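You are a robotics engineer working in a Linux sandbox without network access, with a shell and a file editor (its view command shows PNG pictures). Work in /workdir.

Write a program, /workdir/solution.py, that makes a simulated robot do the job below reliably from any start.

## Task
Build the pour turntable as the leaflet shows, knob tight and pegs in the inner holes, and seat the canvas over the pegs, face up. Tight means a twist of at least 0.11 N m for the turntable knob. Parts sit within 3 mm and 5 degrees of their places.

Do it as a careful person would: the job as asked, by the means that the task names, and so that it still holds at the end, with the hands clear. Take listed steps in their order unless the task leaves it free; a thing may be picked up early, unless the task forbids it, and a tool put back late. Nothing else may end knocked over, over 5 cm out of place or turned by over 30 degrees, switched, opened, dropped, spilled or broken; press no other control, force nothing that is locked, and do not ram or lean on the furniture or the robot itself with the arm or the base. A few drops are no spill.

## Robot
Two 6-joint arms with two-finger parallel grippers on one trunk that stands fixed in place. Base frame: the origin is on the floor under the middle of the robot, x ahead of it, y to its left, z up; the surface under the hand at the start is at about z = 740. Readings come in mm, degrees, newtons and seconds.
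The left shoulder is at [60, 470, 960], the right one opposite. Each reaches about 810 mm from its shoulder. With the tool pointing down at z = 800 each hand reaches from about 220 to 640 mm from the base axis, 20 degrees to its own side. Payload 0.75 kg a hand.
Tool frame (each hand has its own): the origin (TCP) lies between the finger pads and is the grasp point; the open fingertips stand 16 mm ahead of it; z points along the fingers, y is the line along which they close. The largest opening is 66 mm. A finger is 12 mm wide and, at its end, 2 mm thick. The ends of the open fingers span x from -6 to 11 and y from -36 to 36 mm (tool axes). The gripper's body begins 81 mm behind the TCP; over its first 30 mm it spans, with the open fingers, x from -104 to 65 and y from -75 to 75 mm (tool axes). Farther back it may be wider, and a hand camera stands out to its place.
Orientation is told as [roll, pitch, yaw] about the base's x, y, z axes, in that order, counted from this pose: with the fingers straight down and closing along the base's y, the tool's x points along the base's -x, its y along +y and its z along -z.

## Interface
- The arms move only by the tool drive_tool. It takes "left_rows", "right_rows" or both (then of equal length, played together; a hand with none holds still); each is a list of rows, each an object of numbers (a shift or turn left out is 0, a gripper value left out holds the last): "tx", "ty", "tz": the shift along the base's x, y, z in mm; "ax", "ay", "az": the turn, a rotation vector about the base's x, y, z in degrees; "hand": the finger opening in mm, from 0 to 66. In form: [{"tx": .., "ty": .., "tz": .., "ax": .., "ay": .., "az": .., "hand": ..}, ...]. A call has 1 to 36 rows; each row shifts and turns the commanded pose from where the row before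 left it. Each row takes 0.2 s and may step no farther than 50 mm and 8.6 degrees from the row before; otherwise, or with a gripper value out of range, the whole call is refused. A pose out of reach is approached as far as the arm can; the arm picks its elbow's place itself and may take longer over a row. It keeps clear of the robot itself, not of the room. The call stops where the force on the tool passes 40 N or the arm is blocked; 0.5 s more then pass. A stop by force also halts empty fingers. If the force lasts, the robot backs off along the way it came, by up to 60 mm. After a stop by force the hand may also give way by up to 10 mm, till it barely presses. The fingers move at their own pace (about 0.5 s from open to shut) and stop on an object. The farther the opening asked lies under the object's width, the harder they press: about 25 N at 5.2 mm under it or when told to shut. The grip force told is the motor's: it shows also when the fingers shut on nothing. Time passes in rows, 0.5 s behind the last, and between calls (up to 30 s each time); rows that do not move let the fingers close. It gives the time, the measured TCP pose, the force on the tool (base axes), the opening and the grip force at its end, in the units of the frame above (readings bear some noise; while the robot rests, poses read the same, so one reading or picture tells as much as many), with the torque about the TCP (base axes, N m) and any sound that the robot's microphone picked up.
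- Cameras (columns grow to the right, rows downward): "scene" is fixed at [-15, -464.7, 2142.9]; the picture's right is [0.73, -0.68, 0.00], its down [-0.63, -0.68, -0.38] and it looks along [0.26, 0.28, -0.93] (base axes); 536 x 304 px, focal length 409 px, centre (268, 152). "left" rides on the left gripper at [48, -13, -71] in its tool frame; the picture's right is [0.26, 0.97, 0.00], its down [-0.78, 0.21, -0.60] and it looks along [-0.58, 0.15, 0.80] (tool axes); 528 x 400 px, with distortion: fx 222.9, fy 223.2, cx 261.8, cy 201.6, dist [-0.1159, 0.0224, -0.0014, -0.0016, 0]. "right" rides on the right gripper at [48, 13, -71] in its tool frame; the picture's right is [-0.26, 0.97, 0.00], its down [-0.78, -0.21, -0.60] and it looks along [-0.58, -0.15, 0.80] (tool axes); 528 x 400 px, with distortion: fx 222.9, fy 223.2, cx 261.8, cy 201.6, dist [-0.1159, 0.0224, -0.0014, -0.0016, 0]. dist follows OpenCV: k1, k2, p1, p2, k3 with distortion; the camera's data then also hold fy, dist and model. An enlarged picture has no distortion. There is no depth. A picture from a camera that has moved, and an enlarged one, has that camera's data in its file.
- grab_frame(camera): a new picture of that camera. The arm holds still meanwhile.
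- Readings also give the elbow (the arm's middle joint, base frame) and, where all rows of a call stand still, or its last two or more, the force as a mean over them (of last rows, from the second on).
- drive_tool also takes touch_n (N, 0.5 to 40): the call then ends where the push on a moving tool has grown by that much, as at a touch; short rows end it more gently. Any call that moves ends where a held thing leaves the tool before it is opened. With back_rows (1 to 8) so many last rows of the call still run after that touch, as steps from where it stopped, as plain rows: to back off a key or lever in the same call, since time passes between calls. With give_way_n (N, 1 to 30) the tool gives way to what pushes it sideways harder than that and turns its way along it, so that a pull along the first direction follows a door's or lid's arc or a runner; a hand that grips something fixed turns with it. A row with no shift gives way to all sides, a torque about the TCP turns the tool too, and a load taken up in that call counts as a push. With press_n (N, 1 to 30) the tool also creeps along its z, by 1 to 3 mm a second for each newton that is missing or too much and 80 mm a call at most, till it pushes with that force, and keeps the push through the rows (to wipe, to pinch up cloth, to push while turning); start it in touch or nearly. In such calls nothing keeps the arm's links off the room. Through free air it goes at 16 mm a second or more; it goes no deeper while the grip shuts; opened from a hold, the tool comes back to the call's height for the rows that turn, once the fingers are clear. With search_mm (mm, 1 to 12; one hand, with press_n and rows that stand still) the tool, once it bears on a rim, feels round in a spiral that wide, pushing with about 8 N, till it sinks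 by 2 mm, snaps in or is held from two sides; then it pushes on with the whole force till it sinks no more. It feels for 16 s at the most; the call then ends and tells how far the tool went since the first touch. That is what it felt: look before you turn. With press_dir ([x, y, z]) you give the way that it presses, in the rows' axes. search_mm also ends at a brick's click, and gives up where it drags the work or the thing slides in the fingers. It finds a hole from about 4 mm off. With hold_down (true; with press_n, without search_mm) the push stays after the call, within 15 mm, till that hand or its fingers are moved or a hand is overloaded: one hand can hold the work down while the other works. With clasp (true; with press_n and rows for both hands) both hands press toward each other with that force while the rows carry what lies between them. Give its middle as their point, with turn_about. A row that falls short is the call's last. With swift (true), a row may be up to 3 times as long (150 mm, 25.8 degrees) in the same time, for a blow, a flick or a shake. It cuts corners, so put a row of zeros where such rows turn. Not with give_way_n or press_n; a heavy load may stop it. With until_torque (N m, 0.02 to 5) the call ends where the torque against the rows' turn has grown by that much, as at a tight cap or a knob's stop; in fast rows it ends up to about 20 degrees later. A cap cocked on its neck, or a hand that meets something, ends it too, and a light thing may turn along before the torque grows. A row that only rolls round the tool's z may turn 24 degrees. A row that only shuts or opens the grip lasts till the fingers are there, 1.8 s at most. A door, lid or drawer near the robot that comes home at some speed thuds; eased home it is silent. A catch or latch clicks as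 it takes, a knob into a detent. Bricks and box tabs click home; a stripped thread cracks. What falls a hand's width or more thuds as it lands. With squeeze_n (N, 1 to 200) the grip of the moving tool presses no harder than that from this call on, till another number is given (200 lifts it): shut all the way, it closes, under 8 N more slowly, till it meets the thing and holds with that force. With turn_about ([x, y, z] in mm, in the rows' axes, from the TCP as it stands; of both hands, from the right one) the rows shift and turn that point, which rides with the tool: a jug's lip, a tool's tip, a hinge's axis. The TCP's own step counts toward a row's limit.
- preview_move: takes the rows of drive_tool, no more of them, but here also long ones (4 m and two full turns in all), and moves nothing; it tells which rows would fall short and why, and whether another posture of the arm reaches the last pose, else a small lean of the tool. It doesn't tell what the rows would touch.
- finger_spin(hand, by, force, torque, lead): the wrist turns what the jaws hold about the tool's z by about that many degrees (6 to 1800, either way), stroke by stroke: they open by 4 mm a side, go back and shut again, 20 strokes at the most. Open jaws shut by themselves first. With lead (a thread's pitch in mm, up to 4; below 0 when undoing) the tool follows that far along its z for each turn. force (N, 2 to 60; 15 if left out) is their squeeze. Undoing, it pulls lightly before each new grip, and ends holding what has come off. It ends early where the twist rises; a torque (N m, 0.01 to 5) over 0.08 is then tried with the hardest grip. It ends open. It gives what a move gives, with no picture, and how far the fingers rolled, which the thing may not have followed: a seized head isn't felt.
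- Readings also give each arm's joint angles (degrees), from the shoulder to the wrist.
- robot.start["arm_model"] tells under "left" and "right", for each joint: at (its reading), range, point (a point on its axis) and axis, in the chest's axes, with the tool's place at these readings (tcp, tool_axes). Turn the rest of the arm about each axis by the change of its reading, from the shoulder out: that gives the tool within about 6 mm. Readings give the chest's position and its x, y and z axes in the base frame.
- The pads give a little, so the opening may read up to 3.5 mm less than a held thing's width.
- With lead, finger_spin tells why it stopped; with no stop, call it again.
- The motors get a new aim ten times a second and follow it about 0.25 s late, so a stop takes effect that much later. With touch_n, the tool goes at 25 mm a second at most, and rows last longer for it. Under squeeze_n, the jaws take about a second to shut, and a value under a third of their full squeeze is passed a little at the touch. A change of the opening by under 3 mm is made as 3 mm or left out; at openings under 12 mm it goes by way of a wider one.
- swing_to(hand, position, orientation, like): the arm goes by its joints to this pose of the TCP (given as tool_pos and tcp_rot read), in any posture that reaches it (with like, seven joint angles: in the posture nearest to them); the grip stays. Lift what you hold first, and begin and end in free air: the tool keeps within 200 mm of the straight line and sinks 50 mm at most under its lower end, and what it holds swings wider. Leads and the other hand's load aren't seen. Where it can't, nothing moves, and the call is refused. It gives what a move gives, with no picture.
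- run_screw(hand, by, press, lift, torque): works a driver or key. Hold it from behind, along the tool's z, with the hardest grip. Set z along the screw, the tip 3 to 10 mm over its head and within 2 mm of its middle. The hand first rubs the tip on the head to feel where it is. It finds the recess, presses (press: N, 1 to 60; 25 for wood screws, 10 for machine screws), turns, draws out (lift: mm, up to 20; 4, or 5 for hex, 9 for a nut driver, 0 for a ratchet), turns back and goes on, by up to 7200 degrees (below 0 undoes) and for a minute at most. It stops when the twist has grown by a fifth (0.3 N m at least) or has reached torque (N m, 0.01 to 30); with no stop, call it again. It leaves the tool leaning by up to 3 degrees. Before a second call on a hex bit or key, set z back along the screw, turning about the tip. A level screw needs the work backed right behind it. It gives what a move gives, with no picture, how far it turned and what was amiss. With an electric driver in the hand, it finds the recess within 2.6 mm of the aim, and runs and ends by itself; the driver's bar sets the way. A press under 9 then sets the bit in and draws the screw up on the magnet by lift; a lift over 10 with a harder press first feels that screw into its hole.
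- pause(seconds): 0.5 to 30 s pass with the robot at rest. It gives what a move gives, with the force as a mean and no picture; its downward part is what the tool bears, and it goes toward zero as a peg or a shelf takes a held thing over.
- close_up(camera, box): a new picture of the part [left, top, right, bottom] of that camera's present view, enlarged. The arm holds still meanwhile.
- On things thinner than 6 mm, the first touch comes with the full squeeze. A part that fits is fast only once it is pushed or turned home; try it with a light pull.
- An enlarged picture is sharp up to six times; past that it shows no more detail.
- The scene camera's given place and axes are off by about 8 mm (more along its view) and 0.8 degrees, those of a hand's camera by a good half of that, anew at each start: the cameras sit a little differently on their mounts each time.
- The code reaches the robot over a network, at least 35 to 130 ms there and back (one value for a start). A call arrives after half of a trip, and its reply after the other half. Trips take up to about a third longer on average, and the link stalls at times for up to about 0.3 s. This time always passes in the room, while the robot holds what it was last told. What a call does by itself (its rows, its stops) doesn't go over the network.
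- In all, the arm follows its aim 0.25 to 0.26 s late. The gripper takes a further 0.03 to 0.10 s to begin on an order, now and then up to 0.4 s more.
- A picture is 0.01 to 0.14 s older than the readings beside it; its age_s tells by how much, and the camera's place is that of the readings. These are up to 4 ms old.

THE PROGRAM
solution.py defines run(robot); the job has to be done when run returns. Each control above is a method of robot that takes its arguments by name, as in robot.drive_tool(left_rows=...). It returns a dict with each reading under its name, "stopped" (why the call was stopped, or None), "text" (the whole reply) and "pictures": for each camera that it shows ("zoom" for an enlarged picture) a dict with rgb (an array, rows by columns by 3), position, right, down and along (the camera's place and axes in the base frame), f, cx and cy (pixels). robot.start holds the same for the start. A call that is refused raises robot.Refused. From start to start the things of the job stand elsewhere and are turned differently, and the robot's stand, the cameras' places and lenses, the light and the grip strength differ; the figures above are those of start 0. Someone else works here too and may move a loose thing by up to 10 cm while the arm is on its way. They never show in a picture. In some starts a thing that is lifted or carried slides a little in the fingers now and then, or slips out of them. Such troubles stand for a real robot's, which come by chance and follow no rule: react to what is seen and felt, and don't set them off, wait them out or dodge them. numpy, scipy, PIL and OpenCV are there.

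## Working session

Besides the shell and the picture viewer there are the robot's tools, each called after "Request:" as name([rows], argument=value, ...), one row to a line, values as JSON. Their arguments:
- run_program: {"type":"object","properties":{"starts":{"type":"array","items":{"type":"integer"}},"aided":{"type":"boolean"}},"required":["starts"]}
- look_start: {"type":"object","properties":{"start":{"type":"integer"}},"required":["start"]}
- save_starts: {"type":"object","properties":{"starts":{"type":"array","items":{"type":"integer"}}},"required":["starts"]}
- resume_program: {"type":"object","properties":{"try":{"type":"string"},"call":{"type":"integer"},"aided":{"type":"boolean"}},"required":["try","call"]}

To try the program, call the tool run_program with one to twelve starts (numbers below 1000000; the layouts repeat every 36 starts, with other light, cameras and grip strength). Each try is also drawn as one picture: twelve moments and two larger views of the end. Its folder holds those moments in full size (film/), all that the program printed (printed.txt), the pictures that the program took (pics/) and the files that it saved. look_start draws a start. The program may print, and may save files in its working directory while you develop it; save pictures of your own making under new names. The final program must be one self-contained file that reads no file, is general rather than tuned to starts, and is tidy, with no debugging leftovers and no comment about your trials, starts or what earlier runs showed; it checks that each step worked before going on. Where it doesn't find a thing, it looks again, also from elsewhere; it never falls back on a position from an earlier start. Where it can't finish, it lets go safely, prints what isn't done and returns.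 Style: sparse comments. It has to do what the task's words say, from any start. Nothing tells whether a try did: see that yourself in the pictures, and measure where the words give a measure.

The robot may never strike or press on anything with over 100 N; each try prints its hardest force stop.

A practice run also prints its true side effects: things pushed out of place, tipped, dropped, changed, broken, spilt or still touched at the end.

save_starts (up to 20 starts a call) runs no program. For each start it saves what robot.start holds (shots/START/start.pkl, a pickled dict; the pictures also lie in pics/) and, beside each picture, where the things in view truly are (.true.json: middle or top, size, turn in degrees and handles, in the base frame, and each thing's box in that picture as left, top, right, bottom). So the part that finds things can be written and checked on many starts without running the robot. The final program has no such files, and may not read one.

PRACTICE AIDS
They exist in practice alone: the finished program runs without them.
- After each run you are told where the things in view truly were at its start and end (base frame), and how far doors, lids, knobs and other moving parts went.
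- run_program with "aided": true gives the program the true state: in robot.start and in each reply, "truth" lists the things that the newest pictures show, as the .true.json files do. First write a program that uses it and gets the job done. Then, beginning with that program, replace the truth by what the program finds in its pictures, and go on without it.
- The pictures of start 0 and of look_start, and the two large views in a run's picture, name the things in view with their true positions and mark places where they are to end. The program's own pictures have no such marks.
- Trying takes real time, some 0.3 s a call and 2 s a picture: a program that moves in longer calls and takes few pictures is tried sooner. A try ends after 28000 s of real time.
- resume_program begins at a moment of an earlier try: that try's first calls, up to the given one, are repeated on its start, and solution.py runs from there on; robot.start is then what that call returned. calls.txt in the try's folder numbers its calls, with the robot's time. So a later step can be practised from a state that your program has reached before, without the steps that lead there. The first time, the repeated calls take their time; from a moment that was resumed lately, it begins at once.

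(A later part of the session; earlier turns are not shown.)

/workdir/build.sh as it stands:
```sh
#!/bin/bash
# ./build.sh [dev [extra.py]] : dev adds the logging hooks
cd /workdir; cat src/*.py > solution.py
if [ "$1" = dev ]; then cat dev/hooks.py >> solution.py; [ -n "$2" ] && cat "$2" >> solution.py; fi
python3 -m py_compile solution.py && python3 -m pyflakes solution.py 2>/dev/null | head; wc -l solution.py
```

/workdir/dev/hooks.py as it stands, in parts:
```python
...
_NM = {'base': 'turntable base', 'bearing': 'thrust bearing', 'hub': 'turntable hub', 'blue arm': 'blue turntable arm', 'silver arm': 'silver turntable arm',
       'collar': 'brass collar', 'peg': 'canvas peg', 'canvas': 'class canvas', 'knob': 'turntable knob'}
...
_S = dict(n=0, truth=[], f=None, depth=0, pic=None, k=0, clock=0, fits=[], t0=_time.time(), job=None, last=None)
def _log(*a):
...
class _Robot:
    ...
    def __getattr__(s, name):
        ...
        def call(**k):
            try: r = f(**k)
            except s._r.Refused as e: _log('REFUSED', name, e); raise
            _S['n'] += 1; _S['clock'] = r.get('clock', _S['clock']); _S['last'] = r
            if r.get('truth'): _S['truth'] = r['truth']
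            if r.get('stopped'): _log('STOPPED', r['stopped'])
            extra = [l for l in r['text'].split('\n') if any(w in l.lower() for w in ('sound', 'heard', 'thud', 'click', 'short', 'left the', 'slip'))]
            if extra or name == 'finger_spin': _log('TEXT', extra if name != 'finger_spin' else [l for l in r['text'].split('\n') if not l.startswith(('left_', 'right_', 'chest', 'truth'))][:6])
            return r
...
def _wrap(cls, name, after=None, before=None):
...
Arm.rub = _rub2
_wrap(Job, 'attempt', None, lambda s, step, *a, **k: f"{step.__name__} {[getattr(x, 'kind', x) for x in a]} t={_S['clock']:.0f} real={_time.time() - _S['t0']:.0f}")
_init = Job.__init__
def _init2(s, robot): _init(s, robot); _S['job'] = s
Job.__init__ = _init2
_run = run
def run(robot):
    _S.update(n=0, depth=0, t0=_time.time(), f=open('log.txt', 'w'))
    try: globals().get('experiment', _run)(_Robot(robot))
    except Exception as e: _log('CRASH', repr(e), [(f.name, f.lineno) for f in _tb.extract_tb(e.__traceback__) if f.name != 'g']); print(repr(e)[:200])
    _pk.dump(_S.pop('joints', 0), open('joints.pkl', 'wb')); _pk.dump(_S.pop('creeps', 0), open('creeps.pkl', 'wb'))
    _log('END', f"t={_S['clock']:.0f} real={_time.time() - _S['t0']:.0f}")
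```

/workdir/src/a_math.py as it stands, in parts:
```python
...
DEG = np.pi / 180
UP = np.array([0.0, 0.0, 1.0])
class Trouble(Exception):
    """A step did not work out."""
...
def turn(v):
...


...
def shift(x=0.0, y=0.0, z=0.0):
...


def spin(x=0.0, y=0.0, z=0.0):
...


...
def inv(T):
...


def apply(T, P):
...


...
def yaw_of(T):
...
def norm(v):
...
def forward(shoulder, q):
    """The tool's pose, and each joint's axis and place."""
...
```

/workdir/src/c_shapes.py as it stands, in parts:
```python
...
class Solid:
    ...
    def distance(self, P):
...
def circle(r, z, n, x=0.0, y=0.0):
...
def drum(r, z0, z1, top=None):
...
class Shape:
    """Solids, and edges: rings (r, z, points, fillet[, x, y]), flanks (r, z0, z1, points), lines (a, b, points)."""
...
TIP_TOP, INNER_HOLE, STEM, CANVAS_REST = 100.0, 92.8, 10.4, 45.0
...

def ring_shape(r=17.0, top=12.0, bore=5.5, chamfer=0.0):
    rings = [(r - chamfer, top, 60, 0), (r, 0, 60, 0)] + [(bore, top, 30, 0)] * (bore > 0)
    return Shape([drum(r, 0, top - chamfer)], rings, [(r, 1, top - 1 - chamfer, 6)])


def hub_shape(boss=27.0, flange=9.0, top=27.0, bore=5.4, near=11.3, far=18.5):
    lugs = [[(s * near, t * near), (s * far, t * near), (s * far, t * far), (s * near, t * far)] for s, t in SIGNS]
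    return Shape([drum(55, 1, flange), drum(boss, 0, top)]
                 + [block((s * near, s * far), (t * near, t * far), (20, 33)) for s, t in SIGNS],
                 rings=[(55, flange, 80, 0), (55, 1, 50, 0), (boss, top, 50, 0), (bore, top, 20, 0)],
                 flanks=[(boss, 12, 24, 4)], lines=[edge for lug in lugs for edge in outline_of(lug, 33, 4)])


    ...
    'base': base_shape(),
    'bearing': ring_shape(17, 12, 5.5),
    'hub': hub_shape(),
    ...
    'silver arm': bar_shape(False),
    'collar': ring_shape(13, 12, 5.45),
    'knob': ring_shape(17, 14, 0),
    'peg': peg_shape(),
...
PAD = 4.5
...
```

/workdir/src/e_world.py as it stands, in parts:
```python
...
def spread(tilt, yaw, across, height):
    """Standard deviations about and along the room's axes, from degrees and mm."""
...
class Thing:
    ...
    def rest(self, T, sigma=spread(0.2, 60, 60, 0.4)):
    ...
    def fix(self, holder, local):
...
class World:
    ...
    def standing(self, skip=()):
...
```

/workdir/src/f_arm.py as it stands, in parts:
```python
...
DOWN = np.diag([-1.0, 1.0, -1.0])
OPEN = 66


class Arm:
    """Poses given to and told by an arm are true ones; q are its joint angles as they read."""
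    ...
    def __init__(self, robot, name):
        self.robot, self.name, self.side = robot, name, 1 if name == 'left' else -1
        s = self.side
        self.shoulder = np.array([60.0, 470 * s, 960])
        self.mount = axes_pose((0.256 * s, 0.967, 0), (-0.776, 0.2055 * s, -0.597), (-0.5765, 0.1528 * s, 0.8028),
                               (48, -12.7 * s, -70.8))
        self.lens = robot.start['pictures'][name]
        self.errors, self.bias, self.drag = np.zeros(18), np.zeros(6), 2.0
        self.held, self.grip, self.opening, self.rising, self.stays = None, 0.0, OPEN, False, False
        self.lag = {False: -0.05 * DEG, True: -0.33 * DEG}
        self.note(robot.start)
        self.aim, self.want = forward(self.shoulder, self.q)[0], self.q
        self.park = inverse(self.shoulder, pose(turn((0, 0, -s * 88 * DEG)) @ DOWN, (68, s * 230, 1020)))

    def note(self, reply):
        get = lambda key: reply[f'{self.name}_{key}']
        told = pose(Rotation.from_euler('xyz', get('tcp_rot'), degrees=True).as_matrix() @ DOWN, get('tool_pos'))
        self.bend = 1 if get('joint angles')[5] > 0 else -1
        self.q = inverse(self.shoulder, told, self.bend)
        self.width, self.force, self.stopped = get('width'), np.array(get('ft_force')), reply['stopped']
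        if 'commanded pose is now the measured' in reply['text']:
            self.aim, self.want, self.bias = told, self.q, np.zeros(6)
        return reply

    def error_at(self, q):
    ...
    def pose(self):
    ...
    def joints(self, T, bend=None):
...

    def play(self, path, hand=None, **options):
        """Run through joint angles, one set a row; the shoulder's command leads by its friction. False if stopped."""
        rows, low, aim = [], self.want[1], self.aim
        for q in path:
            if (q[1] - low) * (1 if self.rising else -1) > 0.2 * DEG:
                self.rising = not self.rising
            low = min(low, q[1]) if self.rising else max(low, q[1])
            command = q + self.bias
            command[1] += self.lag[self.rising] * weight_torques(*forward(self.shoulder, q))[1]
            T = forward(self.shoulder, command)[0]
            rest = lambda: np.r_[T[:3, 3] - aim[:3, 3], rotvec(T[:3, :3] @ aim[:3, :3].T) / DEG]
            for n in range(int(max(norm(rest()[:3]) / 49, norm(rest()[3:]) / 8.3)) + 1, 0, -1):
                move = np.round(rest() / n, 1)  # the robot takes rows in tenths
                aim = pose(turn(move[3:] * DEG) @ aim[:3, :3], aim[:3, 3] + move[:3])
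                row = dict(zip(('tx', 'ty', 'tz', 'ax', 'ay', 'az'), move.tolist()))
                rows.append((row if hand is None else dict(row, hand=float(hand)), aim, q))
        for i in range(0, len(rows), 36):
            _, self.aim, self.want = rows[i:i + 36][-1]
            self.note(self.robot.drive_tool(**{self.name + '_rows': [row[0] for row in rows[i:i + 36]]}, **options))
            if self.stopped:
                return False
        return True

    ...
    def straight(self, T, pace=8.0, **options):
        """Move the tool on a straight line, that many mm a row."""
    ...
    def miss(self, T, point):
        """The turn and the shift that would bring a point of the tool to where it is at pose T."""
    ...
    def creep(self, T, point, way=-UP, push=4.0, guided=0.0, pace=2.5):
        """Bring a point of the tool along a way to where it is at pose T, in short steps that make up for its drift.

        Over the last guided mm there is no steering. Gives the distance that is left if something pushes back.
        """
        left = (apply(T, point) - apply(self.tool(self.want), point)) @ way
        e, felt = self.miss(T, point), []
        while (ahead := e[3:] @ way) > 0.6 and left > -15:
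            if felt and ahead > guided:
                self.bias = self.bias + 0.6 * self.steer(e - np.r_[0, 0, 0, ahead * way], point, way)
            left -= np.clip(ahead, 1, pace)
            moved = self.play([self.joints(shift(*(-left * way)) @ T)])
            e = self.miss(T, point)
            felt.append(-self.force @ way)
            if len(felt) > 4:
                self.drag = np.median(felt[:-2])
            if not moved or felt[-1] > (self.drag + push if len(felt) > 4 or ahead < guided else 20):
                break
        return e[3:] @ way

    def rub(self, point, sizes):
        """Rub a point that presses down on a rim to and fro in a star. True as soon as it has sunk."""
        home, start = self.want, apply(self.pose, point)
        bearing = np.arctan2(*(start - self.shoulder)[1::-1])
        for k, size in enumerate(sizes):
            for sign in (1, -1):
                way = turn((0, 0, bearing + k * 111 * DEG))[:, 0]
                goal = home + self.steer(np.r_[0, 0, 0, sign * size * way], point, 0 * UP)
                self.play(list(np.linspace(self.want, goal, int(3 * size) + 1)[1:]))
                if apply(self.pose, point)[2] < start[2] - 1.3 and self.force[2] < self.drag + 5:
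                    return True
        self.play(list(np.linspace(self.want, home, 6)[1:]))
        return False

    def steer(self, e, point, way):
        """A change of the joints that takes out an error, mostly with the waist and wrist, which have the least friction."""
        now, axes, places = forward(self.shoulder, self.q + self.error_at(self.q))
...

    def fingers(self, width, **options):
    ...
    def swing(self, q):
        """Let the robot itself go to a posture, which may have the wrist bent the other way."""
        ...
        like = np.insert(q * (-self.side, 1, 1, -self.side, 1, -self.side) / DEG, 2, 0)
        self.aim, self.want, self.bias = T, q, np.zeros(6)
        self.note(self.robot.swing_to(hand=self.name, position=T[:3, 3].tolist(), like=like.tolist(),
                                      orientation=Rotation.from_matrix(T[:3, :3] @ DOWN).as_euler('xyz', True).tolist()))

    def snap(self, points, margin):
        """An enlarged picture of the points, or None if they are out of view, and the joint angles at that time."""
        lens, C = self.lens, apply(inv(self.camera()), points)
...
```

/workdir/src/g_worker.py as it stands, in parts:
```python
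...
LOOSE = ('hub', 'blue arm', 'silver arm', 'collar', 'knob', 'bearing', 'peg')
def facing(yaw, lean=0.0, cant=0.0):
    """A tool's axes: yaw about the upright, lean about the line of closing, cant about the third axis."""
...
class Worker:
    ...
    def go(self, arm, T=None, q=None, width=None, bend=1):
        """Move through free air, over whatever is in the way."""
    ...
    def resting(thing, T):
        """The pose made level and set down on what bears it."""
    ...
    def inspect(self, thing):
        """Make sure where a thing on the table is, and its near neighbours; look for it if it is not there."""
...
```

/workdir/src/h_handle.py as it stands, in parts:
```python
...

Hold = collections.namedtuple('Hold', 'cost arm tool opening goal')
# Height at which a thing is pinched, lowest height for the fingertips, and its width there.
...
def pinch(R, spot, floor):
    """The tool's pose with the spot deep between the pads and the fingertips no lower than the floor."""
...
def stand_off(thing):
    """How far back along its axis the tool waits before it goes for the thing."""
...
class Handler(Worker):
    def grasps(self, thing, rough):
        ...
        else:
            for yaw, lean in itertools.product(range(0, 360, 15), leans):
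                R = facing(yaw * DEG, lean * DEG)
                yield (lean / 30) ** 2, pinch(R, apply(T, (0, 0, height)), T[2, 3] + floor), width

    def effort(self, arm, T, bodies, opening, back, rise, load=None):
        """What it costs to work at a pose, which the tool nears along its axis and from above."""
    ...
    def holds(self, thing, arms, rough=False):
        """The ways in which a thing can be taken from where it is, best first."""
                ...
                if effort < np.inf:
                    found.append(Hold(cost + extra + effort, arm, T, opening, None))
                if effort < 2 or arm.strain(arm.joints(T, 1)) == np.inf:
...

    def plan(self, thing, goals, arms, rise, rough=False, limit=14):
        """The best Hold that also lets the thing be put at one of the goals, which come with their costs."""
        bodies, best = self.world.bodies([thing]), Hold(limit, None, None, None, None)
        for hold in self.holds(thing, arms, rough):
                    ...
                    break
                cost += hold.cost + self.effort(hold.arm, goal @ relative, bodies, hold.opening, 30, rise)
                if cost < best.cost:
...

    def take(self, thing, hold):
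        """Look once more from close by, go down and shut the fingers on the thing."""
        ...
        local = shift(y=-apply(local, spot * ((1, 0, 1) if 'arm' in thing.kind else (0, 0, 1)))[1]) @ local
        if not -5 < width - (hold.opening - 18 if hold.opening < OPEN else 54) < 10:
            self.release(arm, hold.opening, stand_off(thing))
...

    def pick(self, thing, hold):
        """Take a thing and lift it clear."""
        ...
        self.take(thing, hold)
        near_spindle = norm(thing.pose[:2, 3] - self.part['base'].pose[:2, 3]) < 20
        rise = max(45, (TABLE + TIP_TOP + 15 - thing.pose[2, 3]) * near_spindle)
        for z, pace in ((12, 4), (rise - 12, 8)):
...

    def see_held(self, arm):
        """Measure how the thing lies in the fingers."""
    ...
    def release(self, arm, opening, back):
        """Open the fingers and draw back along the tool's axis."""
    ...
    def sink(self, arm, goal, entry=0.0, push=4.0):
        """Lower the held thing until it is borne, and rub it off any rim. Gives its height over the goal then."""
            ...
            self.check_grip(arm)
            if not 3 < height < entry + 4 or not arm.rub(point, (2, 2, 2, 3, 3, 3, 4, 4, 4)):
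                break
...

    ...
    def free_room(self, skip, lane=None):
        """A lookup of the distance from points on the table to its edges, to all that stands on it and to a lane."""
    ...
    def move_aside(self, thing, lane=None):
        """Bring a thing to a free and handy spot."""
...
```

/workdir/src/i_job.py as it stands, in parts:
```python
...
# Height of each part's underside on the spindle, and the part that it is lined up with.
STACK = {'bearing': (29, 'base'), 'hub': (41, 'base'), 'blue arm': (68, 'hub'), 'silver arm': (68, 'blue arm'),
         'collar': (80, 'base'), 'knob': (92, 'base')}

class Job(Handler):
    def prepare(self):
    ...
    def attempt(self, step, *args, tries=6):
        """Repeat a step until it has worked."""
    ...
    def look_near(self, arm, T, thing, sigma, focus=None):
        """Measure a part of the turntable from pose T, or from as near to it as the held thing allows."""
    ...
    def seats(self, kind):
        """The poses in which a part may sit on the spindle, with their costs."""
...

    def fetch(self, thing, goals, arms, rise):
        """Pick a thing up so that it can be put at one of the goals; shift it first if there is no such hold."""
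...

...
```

View /workdir/view/a.png

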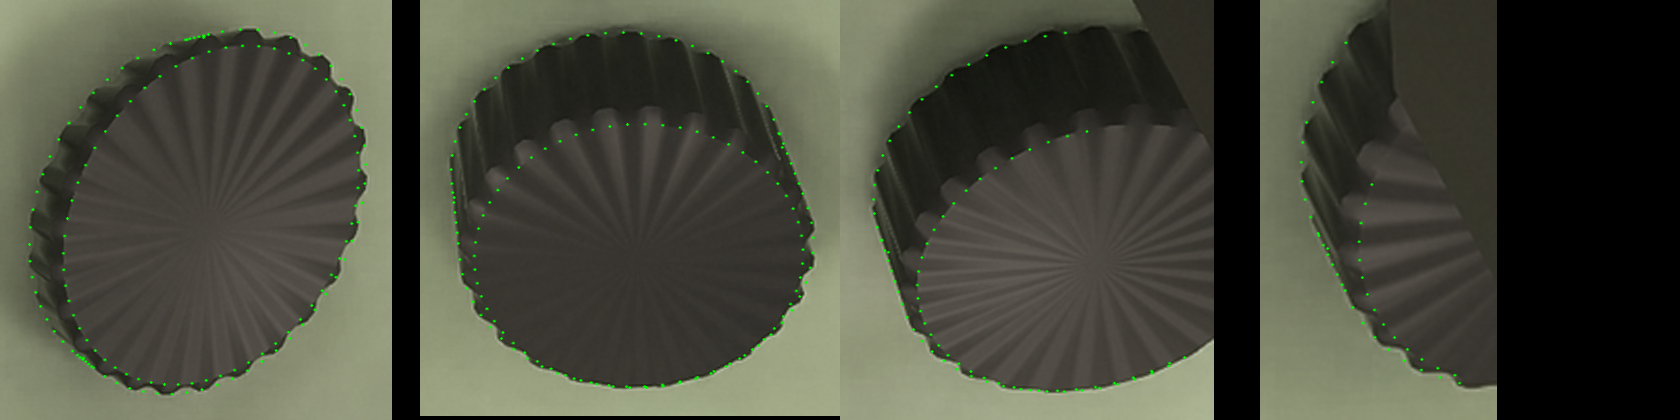

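```bash
cd /workdir && python3 - <<'EOF'
def edit(p, *pairs):
    p='/workdir/'+p; s=open(p).read()
    for a,b in zip(pairs[::2],pairs[1::2]):
        assert a in s, (p,a); s=s.replace(a,b)
    open(p,'w').write(s)
open('/workdir/dev/ed.py','w').write('''def edit(p, *pairs):
    p='/workdir/'+p; s=open(p).read()
    for a,b in zip(pairs[::2],pairs[1::2]):
        if isinstance(a,tuple):
            i=s.index(a[0]); j=s.index(a[1],i) if a[1] else len(s); s=s[:i]+b+s[j:]
        else:
            assert a in s, (p,a); s=s.replace(a,b)
    open(p,'w').write(s)
''')
exec(open('/workdir/dev/ed.py').read())
edit('src/f_arm.py',
"        rows, low, aim = [], self.want[1], self.aim\n","        rows, aim = [], self.aim\n",
"if (q[1] - low) * (1 if self.rising else -1) > 0.2 * DEG:","if (q[1] - self.farthest) * (1 if self.rising else -1) > 0.15 * DEG:",
"low = min(low, q[1]) if self.rising else max(low, q[1])","self.farthest = (min if self.rising else max)(self.farthest, q[1])",
"self.lag[self.rising] *","LAG[self.rising] *",
"        self.lag = {False: -0.05 * DEG, True: -0.33 * DEG}\n","",
"OPEN = 66\n","OPEN = 66\n# How far the shoulder's command has to lead, per N m, when it sinks and when it rises.\nLAG = (-0.05 * DEG, -0.33 * DEG)\n",
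"        self.aim, self.want = forward(self.shoulder, self.q)[0], self.q\n","        self.restart(self.q)\n",
"self.aim, self.want, self.bias = told, self.q, np.zeros(6)\n        return reply\n",
"""self.restart(self.q)
        return reply

    def restart(self, q):
        \"\"\"Take q as the commanded posture.\"\"\"
        self.aim, self.want, self.bias, self.farthest = forward(self.shoulder, q)[0], q, np.zeros(6), q[1]
""",
"        self.aim, self.want, self.bias = T, q, np.zeros(6)\n","",
"""as_euler('xyz', True).tolist()))
""","""as_euler('xyz', True).tolist()))
        if not self.stopped:
            self.restart(q)
""",
"self.errors, self.bias, self.drag = np.zeros(18), np.zeros(6), 2.0","self.errors, self.drag = np.zeros(18), 2.0",
"self.bias + 0.6 * self.steer(","self.bias + max(0.8 - 0.1 * len(felt), 0.35) * self.steer(",
("        home, start = self.want, apply","    def steer("),
'''        home, start = self.want, apply(self.pose, point)
        bearing = np.arctan2(*(start - self.shoulder)[1::-1])
        for k, sign in itertools.product(range(len(sizes)), (1, -1)):
            ease = np.clip((self.force[2] - self.drag - 4) / 3, -0.8, 2)
            home = self.joints(shift(z=ease) @ self.tool(home))
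            self.farthest = home[1] - 1
            goal = home + self.steer(np.r_[0, 0, 0, sign * sizes[k] * turn((0, 0, bearing + k * 111 * DEG))[:, 0]], point, 0 * UP)
            self.play(list(np.linspace(self.want, goal, int(2 * sizes[k]) + 1)[1:]), level=True)
            if apply(self.pose, point)[2] < start[2] - 1.3:
                return True
        return False

''',
"def play(self, path, hand=None, **options):","def play(self, path, hand=None, level=False, **options):",
"if (q[1] - self.farthest)","if not level and (q[1] - self.farthest)",
"            self.farthest = home[1] - 1\n","",
"self.farthest = (min if self.rising else max)(self.farthest, q[1])","self.farthest = q[1] if level else (min if self.rising else max)(self.farthest, q[1])",
"moved = self.play([self.joints(shift(*(-left * way)) @ T)])","moved = self.play([self.joints(shift(*(-left * way)) @ T)], level=True)",
"        e, felt = self.miss(T, point), []\n","        e, felt = self.miss(T, point), []\n        self.rising = self.joints(T)[1] < self.joints(shift(*(-5 * way)) @ T)[1]\n",
)
edit('src/c_shapes.py',
"    'knob': ring_shape(17, 14, 0),","    'knob': Shape([drum(17, 1.3, 12.5), drum(16, 12.5, 14, 15.7)],\n                  [(15.7, 14, 60, 0), (17.05, 12.5, 60, 0.002), (17.05, 1.3, 60, 0)], [(17.05, 2, 11, 6)]),",
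("def ring_shape(","def hub_shape("),'''def ring_shape(r, bore):
    return Shape([drum(r, 0, 12)], [(r, 12, 60, 0), (r, 0, 60, 0), (bore, 12, 30, 0)], [(r, 1, 11, 6)])


''',"ring_shape(17, 12, 5.5)","ring_shape(17, 5.5)","ring_shape(13, 12, 5.45)","ring_shape(13, 5.45)")
edit('src/h_handle.py',
"(2, 2, 2, 3, 3, 3, 4, 4, 4)","(2.5, 3, 3.5, 4, 4.5, 5, 5, 5)",
"goal @ relative, bodies, hold.opening, 30, rise)","goal @ relative, bodies, hold.opening, 45, rise)",
"""            for yaw, lean in itertools.product(range(0, 360, 15), leans):
                R = facing(yaw * DEG, lean * DEG)
                yield (lean / 30) ** 2, pinch(R, apply(T, (0, 0, height)), T[2, 3] + floor), width
""","""            on_axis = thing.kind == 'knob' and not rough
            for yaw, lean in itertools.product(range(0, 360, 15), (0,) if on_axis else leans):
                tool = pinch(facing(yaw * DEG, lean * DEG), apply(T, (0, 0, height)), T[2, 3] + floor)
                yield (lean / 30) ** 2, tool @ shift(x=(PAD - 1.5) * on_axis), width
""",
"'cost arm tool opening goal'","'cost arm tool width opening goal'","Hold(cost + extra + effort, arm, T, opening, None)","Hold(cost + extra + effort, arm, T, width, opening, None)",
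"Hold(limit, None, None, None, None)","Hold(limit, *[None] * 5)",
"if not -5 < width - (hold.opening - 18 if hold.opening < OPEN else 54) < 10:","if not -5 < width - hold.width < 2:",
"""        near_spindle = norm(thing.pose[:2, 3] - self.part['base'].pose[:2, 3]) < 20
""","""        near_spindle = norm(thing.pose[:2, 3] - self.part['base'].pose[:2, 3]) < 20
""")
edit('src/i_job.py',
("    def fetch(self", None),'''    def base_spot(self):
        """Where the base should stand so that both arms reach it, and the loose things in its way there."""
        base, shoulders = self.part['base'], [arm.shoulder[:2] for arm in self.arms]
        loose = [thing for thing in self.world.standing() if thing.kind in LOOSE and thing.mark]
        room = self.free_room([thing for thing in self.world.things if thing in loose or thing is base or thing.holder])
        start = base.pose[:2, 3]
        spots = np.array([start, *itertools.product(range(280, 600, 8), range(-330, 100, 8))])
        way = spots - start
        cost = ((np.maximum(norm(spots - shoulders[1]) - 530, 0) / 22) ** 2 + norm(way) / 100 + (norm(way) > 0)
                + (np.maximum(norm(spots - shoulders[0]) - 650, 0) / 50) ** 2)
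        cost += 100 * (room(start + np.linspace(0, 1, 20)[:, None, None] * way).min(0) < min(88, room(start) - 2))
        for kind, wanted in (('canvas', 165), ('leaflet', 135)):
            if self.part[kind].mark:
                P = apply(inv(self.part[kind].pose), np.c_[spots, np.full(len(spots), self.part[kind].pose[2, 3] + 5)])
                cost += (np.maximum(wanted - self.part[kind].shape.solids[0].distance(P), 0) / 20) ** 2
        blocked = []
        for thing in loose:
            P = apply(thing.pose, thing.shape.cloud)[:, None, :2] - start
            along = np.clip((P * way).sum(2) / (norm(way) ** 2 + 1e-9), 0, 1)
            blocked.append((norm(P - along[..., None] * way).min(0) < np.minimum(95, norm(P).min() - 2)))
            cost += 1.5 * blocked[-1] + 0.5 * (norm(P - way).min(0) < 125)
        k = cost.argmin()
        return spots[k], [thing for thing, hit in zip(loose, blocked) if hit[k]]

    def place_base(self):
        """Slide the base, which is too heavy to lift, to where the knob and the canvas can be put on."""
        base = self.part['base']
        for _ in range(10):
            if not base.checked:
                self.inspect(base)
            start, (spot, blockers) = base.pose[:2, 3], self.base_spot()
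            if norm(spot - start) < 12:
                return
            if blockers:
                if not blockers[0].checked:
                    self.inspect(blockers[0])
                self.move_aside(blockers[0], (start, spot))
                continue
            goals = [(8 * (1 - share), shift(*(spot - start) * share) @ base.pose) for share in (1, 0.7, 0.4)]
            hold = self.plan(base, goals, self.arms, 0, limit=40)
            if hold is None:
                break
            self.take(base, hold)
            arm = hold.arm
            arm.straight(shift(*(hold.goal[:2, 3] - base.pose[:2, 3])) @ arm.tool(arm.want), 6)
            base.rest(self.resting(base, base.pose))
            self.release(arm, hold.opening, stand_off(base))
        raise Trouble('the base could not be brought within reach')

    def turn_table(self, angle):
        """Turn the cross of arms by the end of one of them."""
        centre, best = self.part['base'].pose[:3, 3], (np.inf,)
        turned = lambda a: shift(*centre) @ spin(z=a) @ shift(*-centre)
        bars = [bar for bar in (self.part['blue arm'], self.part['silver arm']) if self.is_on(bar)]
        bodies = self.world.bodies([thing for thing in self.world.things if thing in bars or thing.holder in bars])
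        for bar, end, lean, arm in itertools.product(bars, (0, np.pi), (0, 15, 30), self.arms):
            for flip in (0, np.pi):
                R = facing(yaw_of(bar.pose) + end + flip, lean * np.cos(flip) * DEG)
                T = pinch(R, apply(bar.pose @ spin(z=end), (121, 0, 7)), bar.pose[2, 3])
                cost = max(self.effort(arm, turned(angle * t) @ T, bodies, 44, 50, 0) for t in (0, 0.33, 0.67, 1))
                roll = arm.joints(turned(angle) @ T, 1)[5] - arm.joints(T, 1)[5]
                best = min(best, (cost + 100 * (abs(roll) > np.pi), arm, T, bar), key=lambda way: way[0])
        if best[0] > 50:
            raise Trouble('the turntable cannot be turned')
        _, arm, T, bar = best
        self.go(arm, T @ shift(z=-55), width=44)
        arm.straight(T, 5)
        arm.fingers(14)
        arm.play([arm.joints(turned(a) @ T) for a in np.linspace(0, angle, int(abs(angle) / (2.5 * DEG)) + 2)[1:]])
        self.release(arm, 44, 55)
        self.part['hub'].local = self.part['hub'].local @ spin(z=angle)
        self.look_near(arm, arm.tool(arm.want), bar, spread(0.5, 8, 2, 1))

    @staticmethod
    def is_on(thing):
        return isinstance(thing.holder, Thing)

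    def fetch(self, thing, goals, arms, rise):
        """Pick a thing up so that it can be put at one of the goals; make room or shift it if there is no such hold."""
        for _ in range(4):
            if not thing.checked:
                self.inspect(thing)
            hold = self.plan(thing, goals(), arms, rise)
            if hold:
                self.pick(thing, hold)
                return hold
            if self.is_on(self.part['blue arm']) and not self.holds(thing, self.arms, True):
                self.turn_table(40 * DEG)
            else:
                self.move_aside(thing)
        raise Trouble(f'there is no way to bring the {thing.kind} to its place')

    def fit_on(self, hold, support, entry, focus=None):
        """Line the held thing up with a part of the turntable and lower it. Gives its goal and its height over that."""
        arm, thing, relative = hold.arm, hold.arm.held, inv(support.pose) @ hold.goal
        over = lambda goal: shift(z=entry + 25) @ goal @ inv(thing.local)
        sigma = spread(0.3, 0.1 if support.kind == 'base' else 5, 1.5, 0.5)
        for _ in range(3):
            goal = self.look_near(arm, over(support.pose @ relative), support, sigma, focus) @ relative
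            self.go(arm, over(goal))
            self.see_held(arm)
            height = self.sink(arm, goal, entry, 5)
            if height < 3:
                return goal
            arm.straight(over(shift(*(thing.pose - goal)[:2, 3]) @ goal), 5)
            self.see_held(arm)
        raise Trouble(f'the {thing.kind} stuck {height:.0f} mm above its seat')

    def stack(self, kind):
        thing, base, (seat, support) = self.part[kind], self.part['base'], STACK[kind]
        if not base.checked:
            self.inspect(base)
        hold = self.fetch(thing, lambda: self.seats(kind), [self.right], TIP_TOP - seat + 25)
        goal = self.fit_on(hold, self.part[support], TIP_TOP - seat)
        holder = self.part['hub'] if 'arm' in kind else base
        thing.fix(holder, inv(holder.pose) @ shift(*base.pose[:2, 3], goal[2, 3]) @ spin(z=yaw_of(goal)))
        self.release(hold.arm, hold.opening, TIP_TOP - seat + 20)

    def free_holes(self):
        holes = [(self.part[kind], x) for kind in ('blue arm', 'silver arm') for x in (-INNER_HOLE, INNER_HOLE)]
        return [(bar, x) for bar, x in holes if not any(peg.holder is bar and peg.local[0, 3] * x > 0 for peg in self.pegs)]

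    def set_peg(self, peg):
        goals = lambda: [(0, bar.pose @ shift(x, 0, 12 - STEM) @ spin(z=yaw * DEG))
                         for bar, x in self.free_holes() for yaw in range(0, 360, 20)]
        hold = self.fetch(peg, goals, self.arms, 35)
        bar, x = min(self.free_holes(), key=lambda hole: norm(apply(hole[0].pose, (hole[1], 0, 0)) - hold.goal[:3, 3]))
        focus = np.vstack([circle(4.5, 12, 8, x)[0], [(x + dx, y, 12) for dx in (-30, 30) for y in (-10, 10)]])
        self.fit_on(hold, bar, STEM, focus)
        peg.fix(bar, shift(x, 0, 12 - STEM))
        self.release(hold.arm, hold.opening, 50)


def run(robot):
    job = Job(robot)
    job.prepare()
    job.attempt(job.place_base)
    for kind in list(STACK)[:5]:
        job.attempt(job.stack, kind, tries=3)
    for peg in sorted(job.pegs, key=lambda peg: -peg.pose[1, 3]):
        job.attempt(job.set_peg, peg, tries=3)
''',
"STACK = {'bearing': (29, 'base'), 'hub': (41, 'base'), 'blue arm': (68, 'hub'), 'silver arm': (68, 'blue arm'),\n         'collar': (80, 'base'), 'knob': (92, 'base')}",
"STACK = {'bearing': (29, 'base'), 'hub': (40.7, 'base'), 'blue arm': (67.4, 'hub'), 'silver arm': (67.4, 'blue arm'),\n         'collar': (79.4, 'base'), 'knob': (91.4, 'base')}")
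edit('dev/hooks.py',
"            try: r = f(**k)\n","            t0 = _time.time()\n            try: r = f(**k); _S['in'] = _S.get('in', 0) + _time.time() - t0\n",
"""real={_time.time() - _S['t0']:.0f}")
_init""","""real={_time.time() - _S['t0']:.0f}")
_wrap(Job, 'base_spot', lambda s, r: f"{s.part['base'].pose[:2, 3]} -> {r[0]} {[t.kind for t in r[1]]}")
_wrap(Job, 'turn_table', None, lambda s, a: a / DEG)
_init""",
"""    _log('END', f"t={_S['clock']:.0f} real={_time.time() - _S['t0']:.0f}")""","""    _log('END', f"t={_S['clock']:.0f} real={_time.time() - _S['t0']:.0f} in calls {_S['in']:.0f}")""")
EOF
cat > dev/x3.py <<'EOF'
def shot(arm, name, P=None, margin=25):
    pic, _ = arm.snap(apply(arm.pose, [(0, 0, 10), (10, 20, 16), (-10, -20, 16)]) if P is None else P, margin)
    cv2.imwrite(f"x_{_S['n']:04d}_{name}.jpg", pic.rgb[..., ::-1])
def tr(name): return [(t['centre'], t['yaw'], t['tilt']) for t in _S['truth'] if t['name'] == _NM[name]]
def experiment(robot):
    job = Job(robot); job.prepare(); job.attempt(job.place_base)
    for kind in list(STACK)[:5]: job.attempt(job.stack, kind, tries=3)
    knob, base, arm = job.part['knob'], job.part['base'], job.right
    hold = job.fetch(knob, lambda: job.seats('knob'), [arm], 35)
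    relative = inv(base.pose) @ hold.goal
    goal = job.look_near(arm, shift(z=35) @ hold.goal @ inv(knob.local), base, spread(0.3, 0.1, 1.5, 0.5)) @ relative
    job.go(arm, shift(z=35) @ goal @ inv(knob.local)); job.see_held(arm)
    h = job.sink(arm, goal, -10, 3); shot(arm, 'touch'); _log('height', h, 'local', knob.local[:3, 3], tr('knob'), arm.q / DEG)
    for by in (180, 360, 720, 1440, 720):
        r = arm.note(robot.finger_spin(hand='right', by=by, lead=1.25, torque=0.2)); shot(arm, 'spin'); _log(arm.pose[:3, 3], arm.q / DEG, arm.width, tr('knob'), tr('base'), tr('blue arm'))
    _log(r['text'][:900])
    knob.fix(base, shift(z=91.4)); arm.held = None
    arm.restart(arm.q); arm.straight(shift(z=60) @ arm.pose); arm.swing(arm.want); shot(arm, 'after', apply(knob.pose, knob.shape.P), 15)
    for peg in sorted(job.pegs, key=lambda peg: -peg.pose[1, 3]): job.attempt(job.set_peg, peg, tries=3)
EOF
./build.sh dev dev/x3.py
```

```text
1854 solution.py
```

Request:
run_program(starts=[1,6], aided=true)

```text
start 1: the program ran to its end; ended at 96 s after 50 calls; force stops 0; side effects: none; picture: runs/022_start1/film.png
truly, at the start (base frame, mm): turntable base middle [393.0, 32.0, 790.0], turned 105.0 degrees; thrust bearing middle [575.0, -123.0, 746.0], turned -6.0 degrees; turntable hub middle [388.0, -199.0, 756.0], turned 90.0 degrees; blue turntable arm middle [267.0, -273.0, 746.0], turned -92.0 degrees; silver turntable arm middle [305.0, -350.0, 746.0], turned -90.0 degrees; brass collar middle [531.0, -186.0, 746.0], turned 136.0 degrees; canvas peg middle [257.0, 413.0, 762.0], turned 86.0 degrees; canvas peg middle [269.0, 329.0, 762.0], turned 87.0 degrees; canvas peg middle [272.0, 269.0, 762.0], turned 144.0 degrees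; canvas peg middle [257.0, -17.0, 762.0], turned -114.0 degrees; class canvas middle [415.0, 260.0, 793.0], turned -90.0 degrees; turntable knob middle [560.0, -276.0, 747.0], turned -72.0 degrees
truly, at the end (base frame, mm): turntable base middle [393.0, 32.0, 790.0], turned 105.0 degrees; thrust bearing middle [575.0, -123.0, 746.0], turned -6.0 degrees; turntable hub middle [388.0, -199.0, 756.0], turned 90.0 degrees; blue turntable arm middle [267.0, -273.0, 746.0], turned -92.0 degrees; silver turntable arm middle [305.0, -350.0, 746.0], turned -90.0 degrees; brass collar middle [531.0, -186.0, 746.0], turned 136.0 degrees; canvas peg middle [257.0, 413.0, 762.0], turned 86.0 degrees; canvas peg middle [269.0, 329.0, 762.0], turned 87.0 degrees; canvas peg middle [272.0, 269.0, 762.0], turned 144.0 degrees; canvas peg middle [257.0, -17.0, 762.0], turned -114.0 degrees; class canvas middle [415.0, 260.0, 793.0], turned -90.0 degrees; turntable knob middle [560.0, -276.0, 747.0], turned -72.0 degrees; turntable leaflet middle [735.0, 19.0, 873.0], turned -83.0 degrees
TypeError('tuple indices must be integers or slices, not numpy.bool')

start 6: the program ran to its end; ended at 100 s after 47 calls; force stops 0; side effects: none; picture: runs/022_start6/film.png
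truly, at the start (base frame, mm): turntable base middle [484.0, -90.0, 790.0], turned -80.0 degrees; thrust bearing middle [635.0, -426.0, 746.0], turned -132.0 degrees; turntable hub middle [552.0, -255.0, 756.0], turned 2.0 degrees; blue turntable arm middle [358.0, -185.0, 746.0], turned -92.0 degrees; silver turntable arm middle [512.0, -465.0, 746.0], turned -111.0 degrees; brass collar middle [649.0, -305.0, 746.0], turned 158.0 degrees; canvas peg middle [360.0, 370.0, 762.0], turned -99.0 degrees; canvas peg middle [373.0, 242.0, 762.0], turned 58.0 degrees; canvas peg middle [335.0, 185.0, 767.0], turned -90.0 degrees; canvas peg middle [345.0, 49.0, 762.0], turned -71.0 degrees; class canvas middle [515.0, 210.0, 793.0], turned -90.0 degrees; turntable knob middle [638.0, -137.0, 747.0], turned 104.0 degrees
truly, at the end (base frame, mm): turntable base middle [484.0, -90.0, 790.0], turned -80.0 degrees; thrust bearing middle [635.0, -426.0, 746.0], turned -132.0 degrees; turntable hub middle [552.0, -255.0, 756.0], turned 2.0 degrees; blue turntable arm middle [358.0, -185.0, 746.0], turned -92.0 degrees; silver turntable arm middle [512.0, -465.0, 746.0], turned -111.0 degrees; brass collar middle [649.0, -305.0, 746.0], turned 158.0 degrees; canvas peg middle [360.0, 370.0, 762.0], turned -99.0 degrees; canvas peg middle [373.0, 242.0, 762.0], turned 58.0 degrees; canvas peg middle [335.0, 185.0, 767.0], turned -90.0 degrees; canvas peg middle [345.0, 49.0, 762.0], turned -71.0 degrees; class canvas middle [515.0, 210.0, 793.0], turned -90.0 degrees; turntable knob middle [638.0, -137.0, 747.0], turned 104.0 degrees; turntable leaflet middle [832.0, -81.0, 873.0], turned -85.0 degrees
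TypeError('tuple indices must be integers or slices, not numpy.bool')
```

```bash
cd /workdir; grep -h 'END\|CRASH' runs/022*/log.txt; grep -v 'learn\|  see ' runs/022_start1/log.txt | sed -n '/attempt/,$p' | cut -c1-330 | sed 's/  */ /g'
```

```text
  50 CRASH TypeError('tuple indices must be integers or slices, not numpy.bool') [('run', 1832), ('experiment', 1841), ('attempt', 1520), ('place_base', 1613), ('take', 1388), ('_creep2', 1805), ('creep', 876), ('play2', 1802), ('play', 825)]
  50 END t=96 real=75 in calls 61
  47 CRASH TypeError('tuple indices must be integers or slices, not numpy.bool') [('run', 1832), ('experiment', 1841), ('attempt', 1520), ('place_base', 1613), ('take', 1388), ('_creep2', 1805), ('creep', 876), ('play2', 1802), ('play', 825)]
  47 END t=100 real=75 in calls 61
 46 attempt place_base [] t=81 real=66
 46 base_spot [385.3 31.4] -> [384. -42.] []
 46 plan base right cost 0.2 lean 9 open 28 q [56. 56. 50. 2. 63. -3.] -> [384. -42. 740.] q [52. 43. 76. 3. 51. -8.]
 50 CRASH TypeError('tuple indices must be integers or slices, not numpy.bool') [('run', 1832), ('experiment', 1841), ('attempt', 1520), ('place_base', 1613), ('take', 1388), ('_creep2', 1805), ('creep', 876), ('play2', 1802), ('play', 825)]
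 50 END t=96 real=75 in calls 61
```

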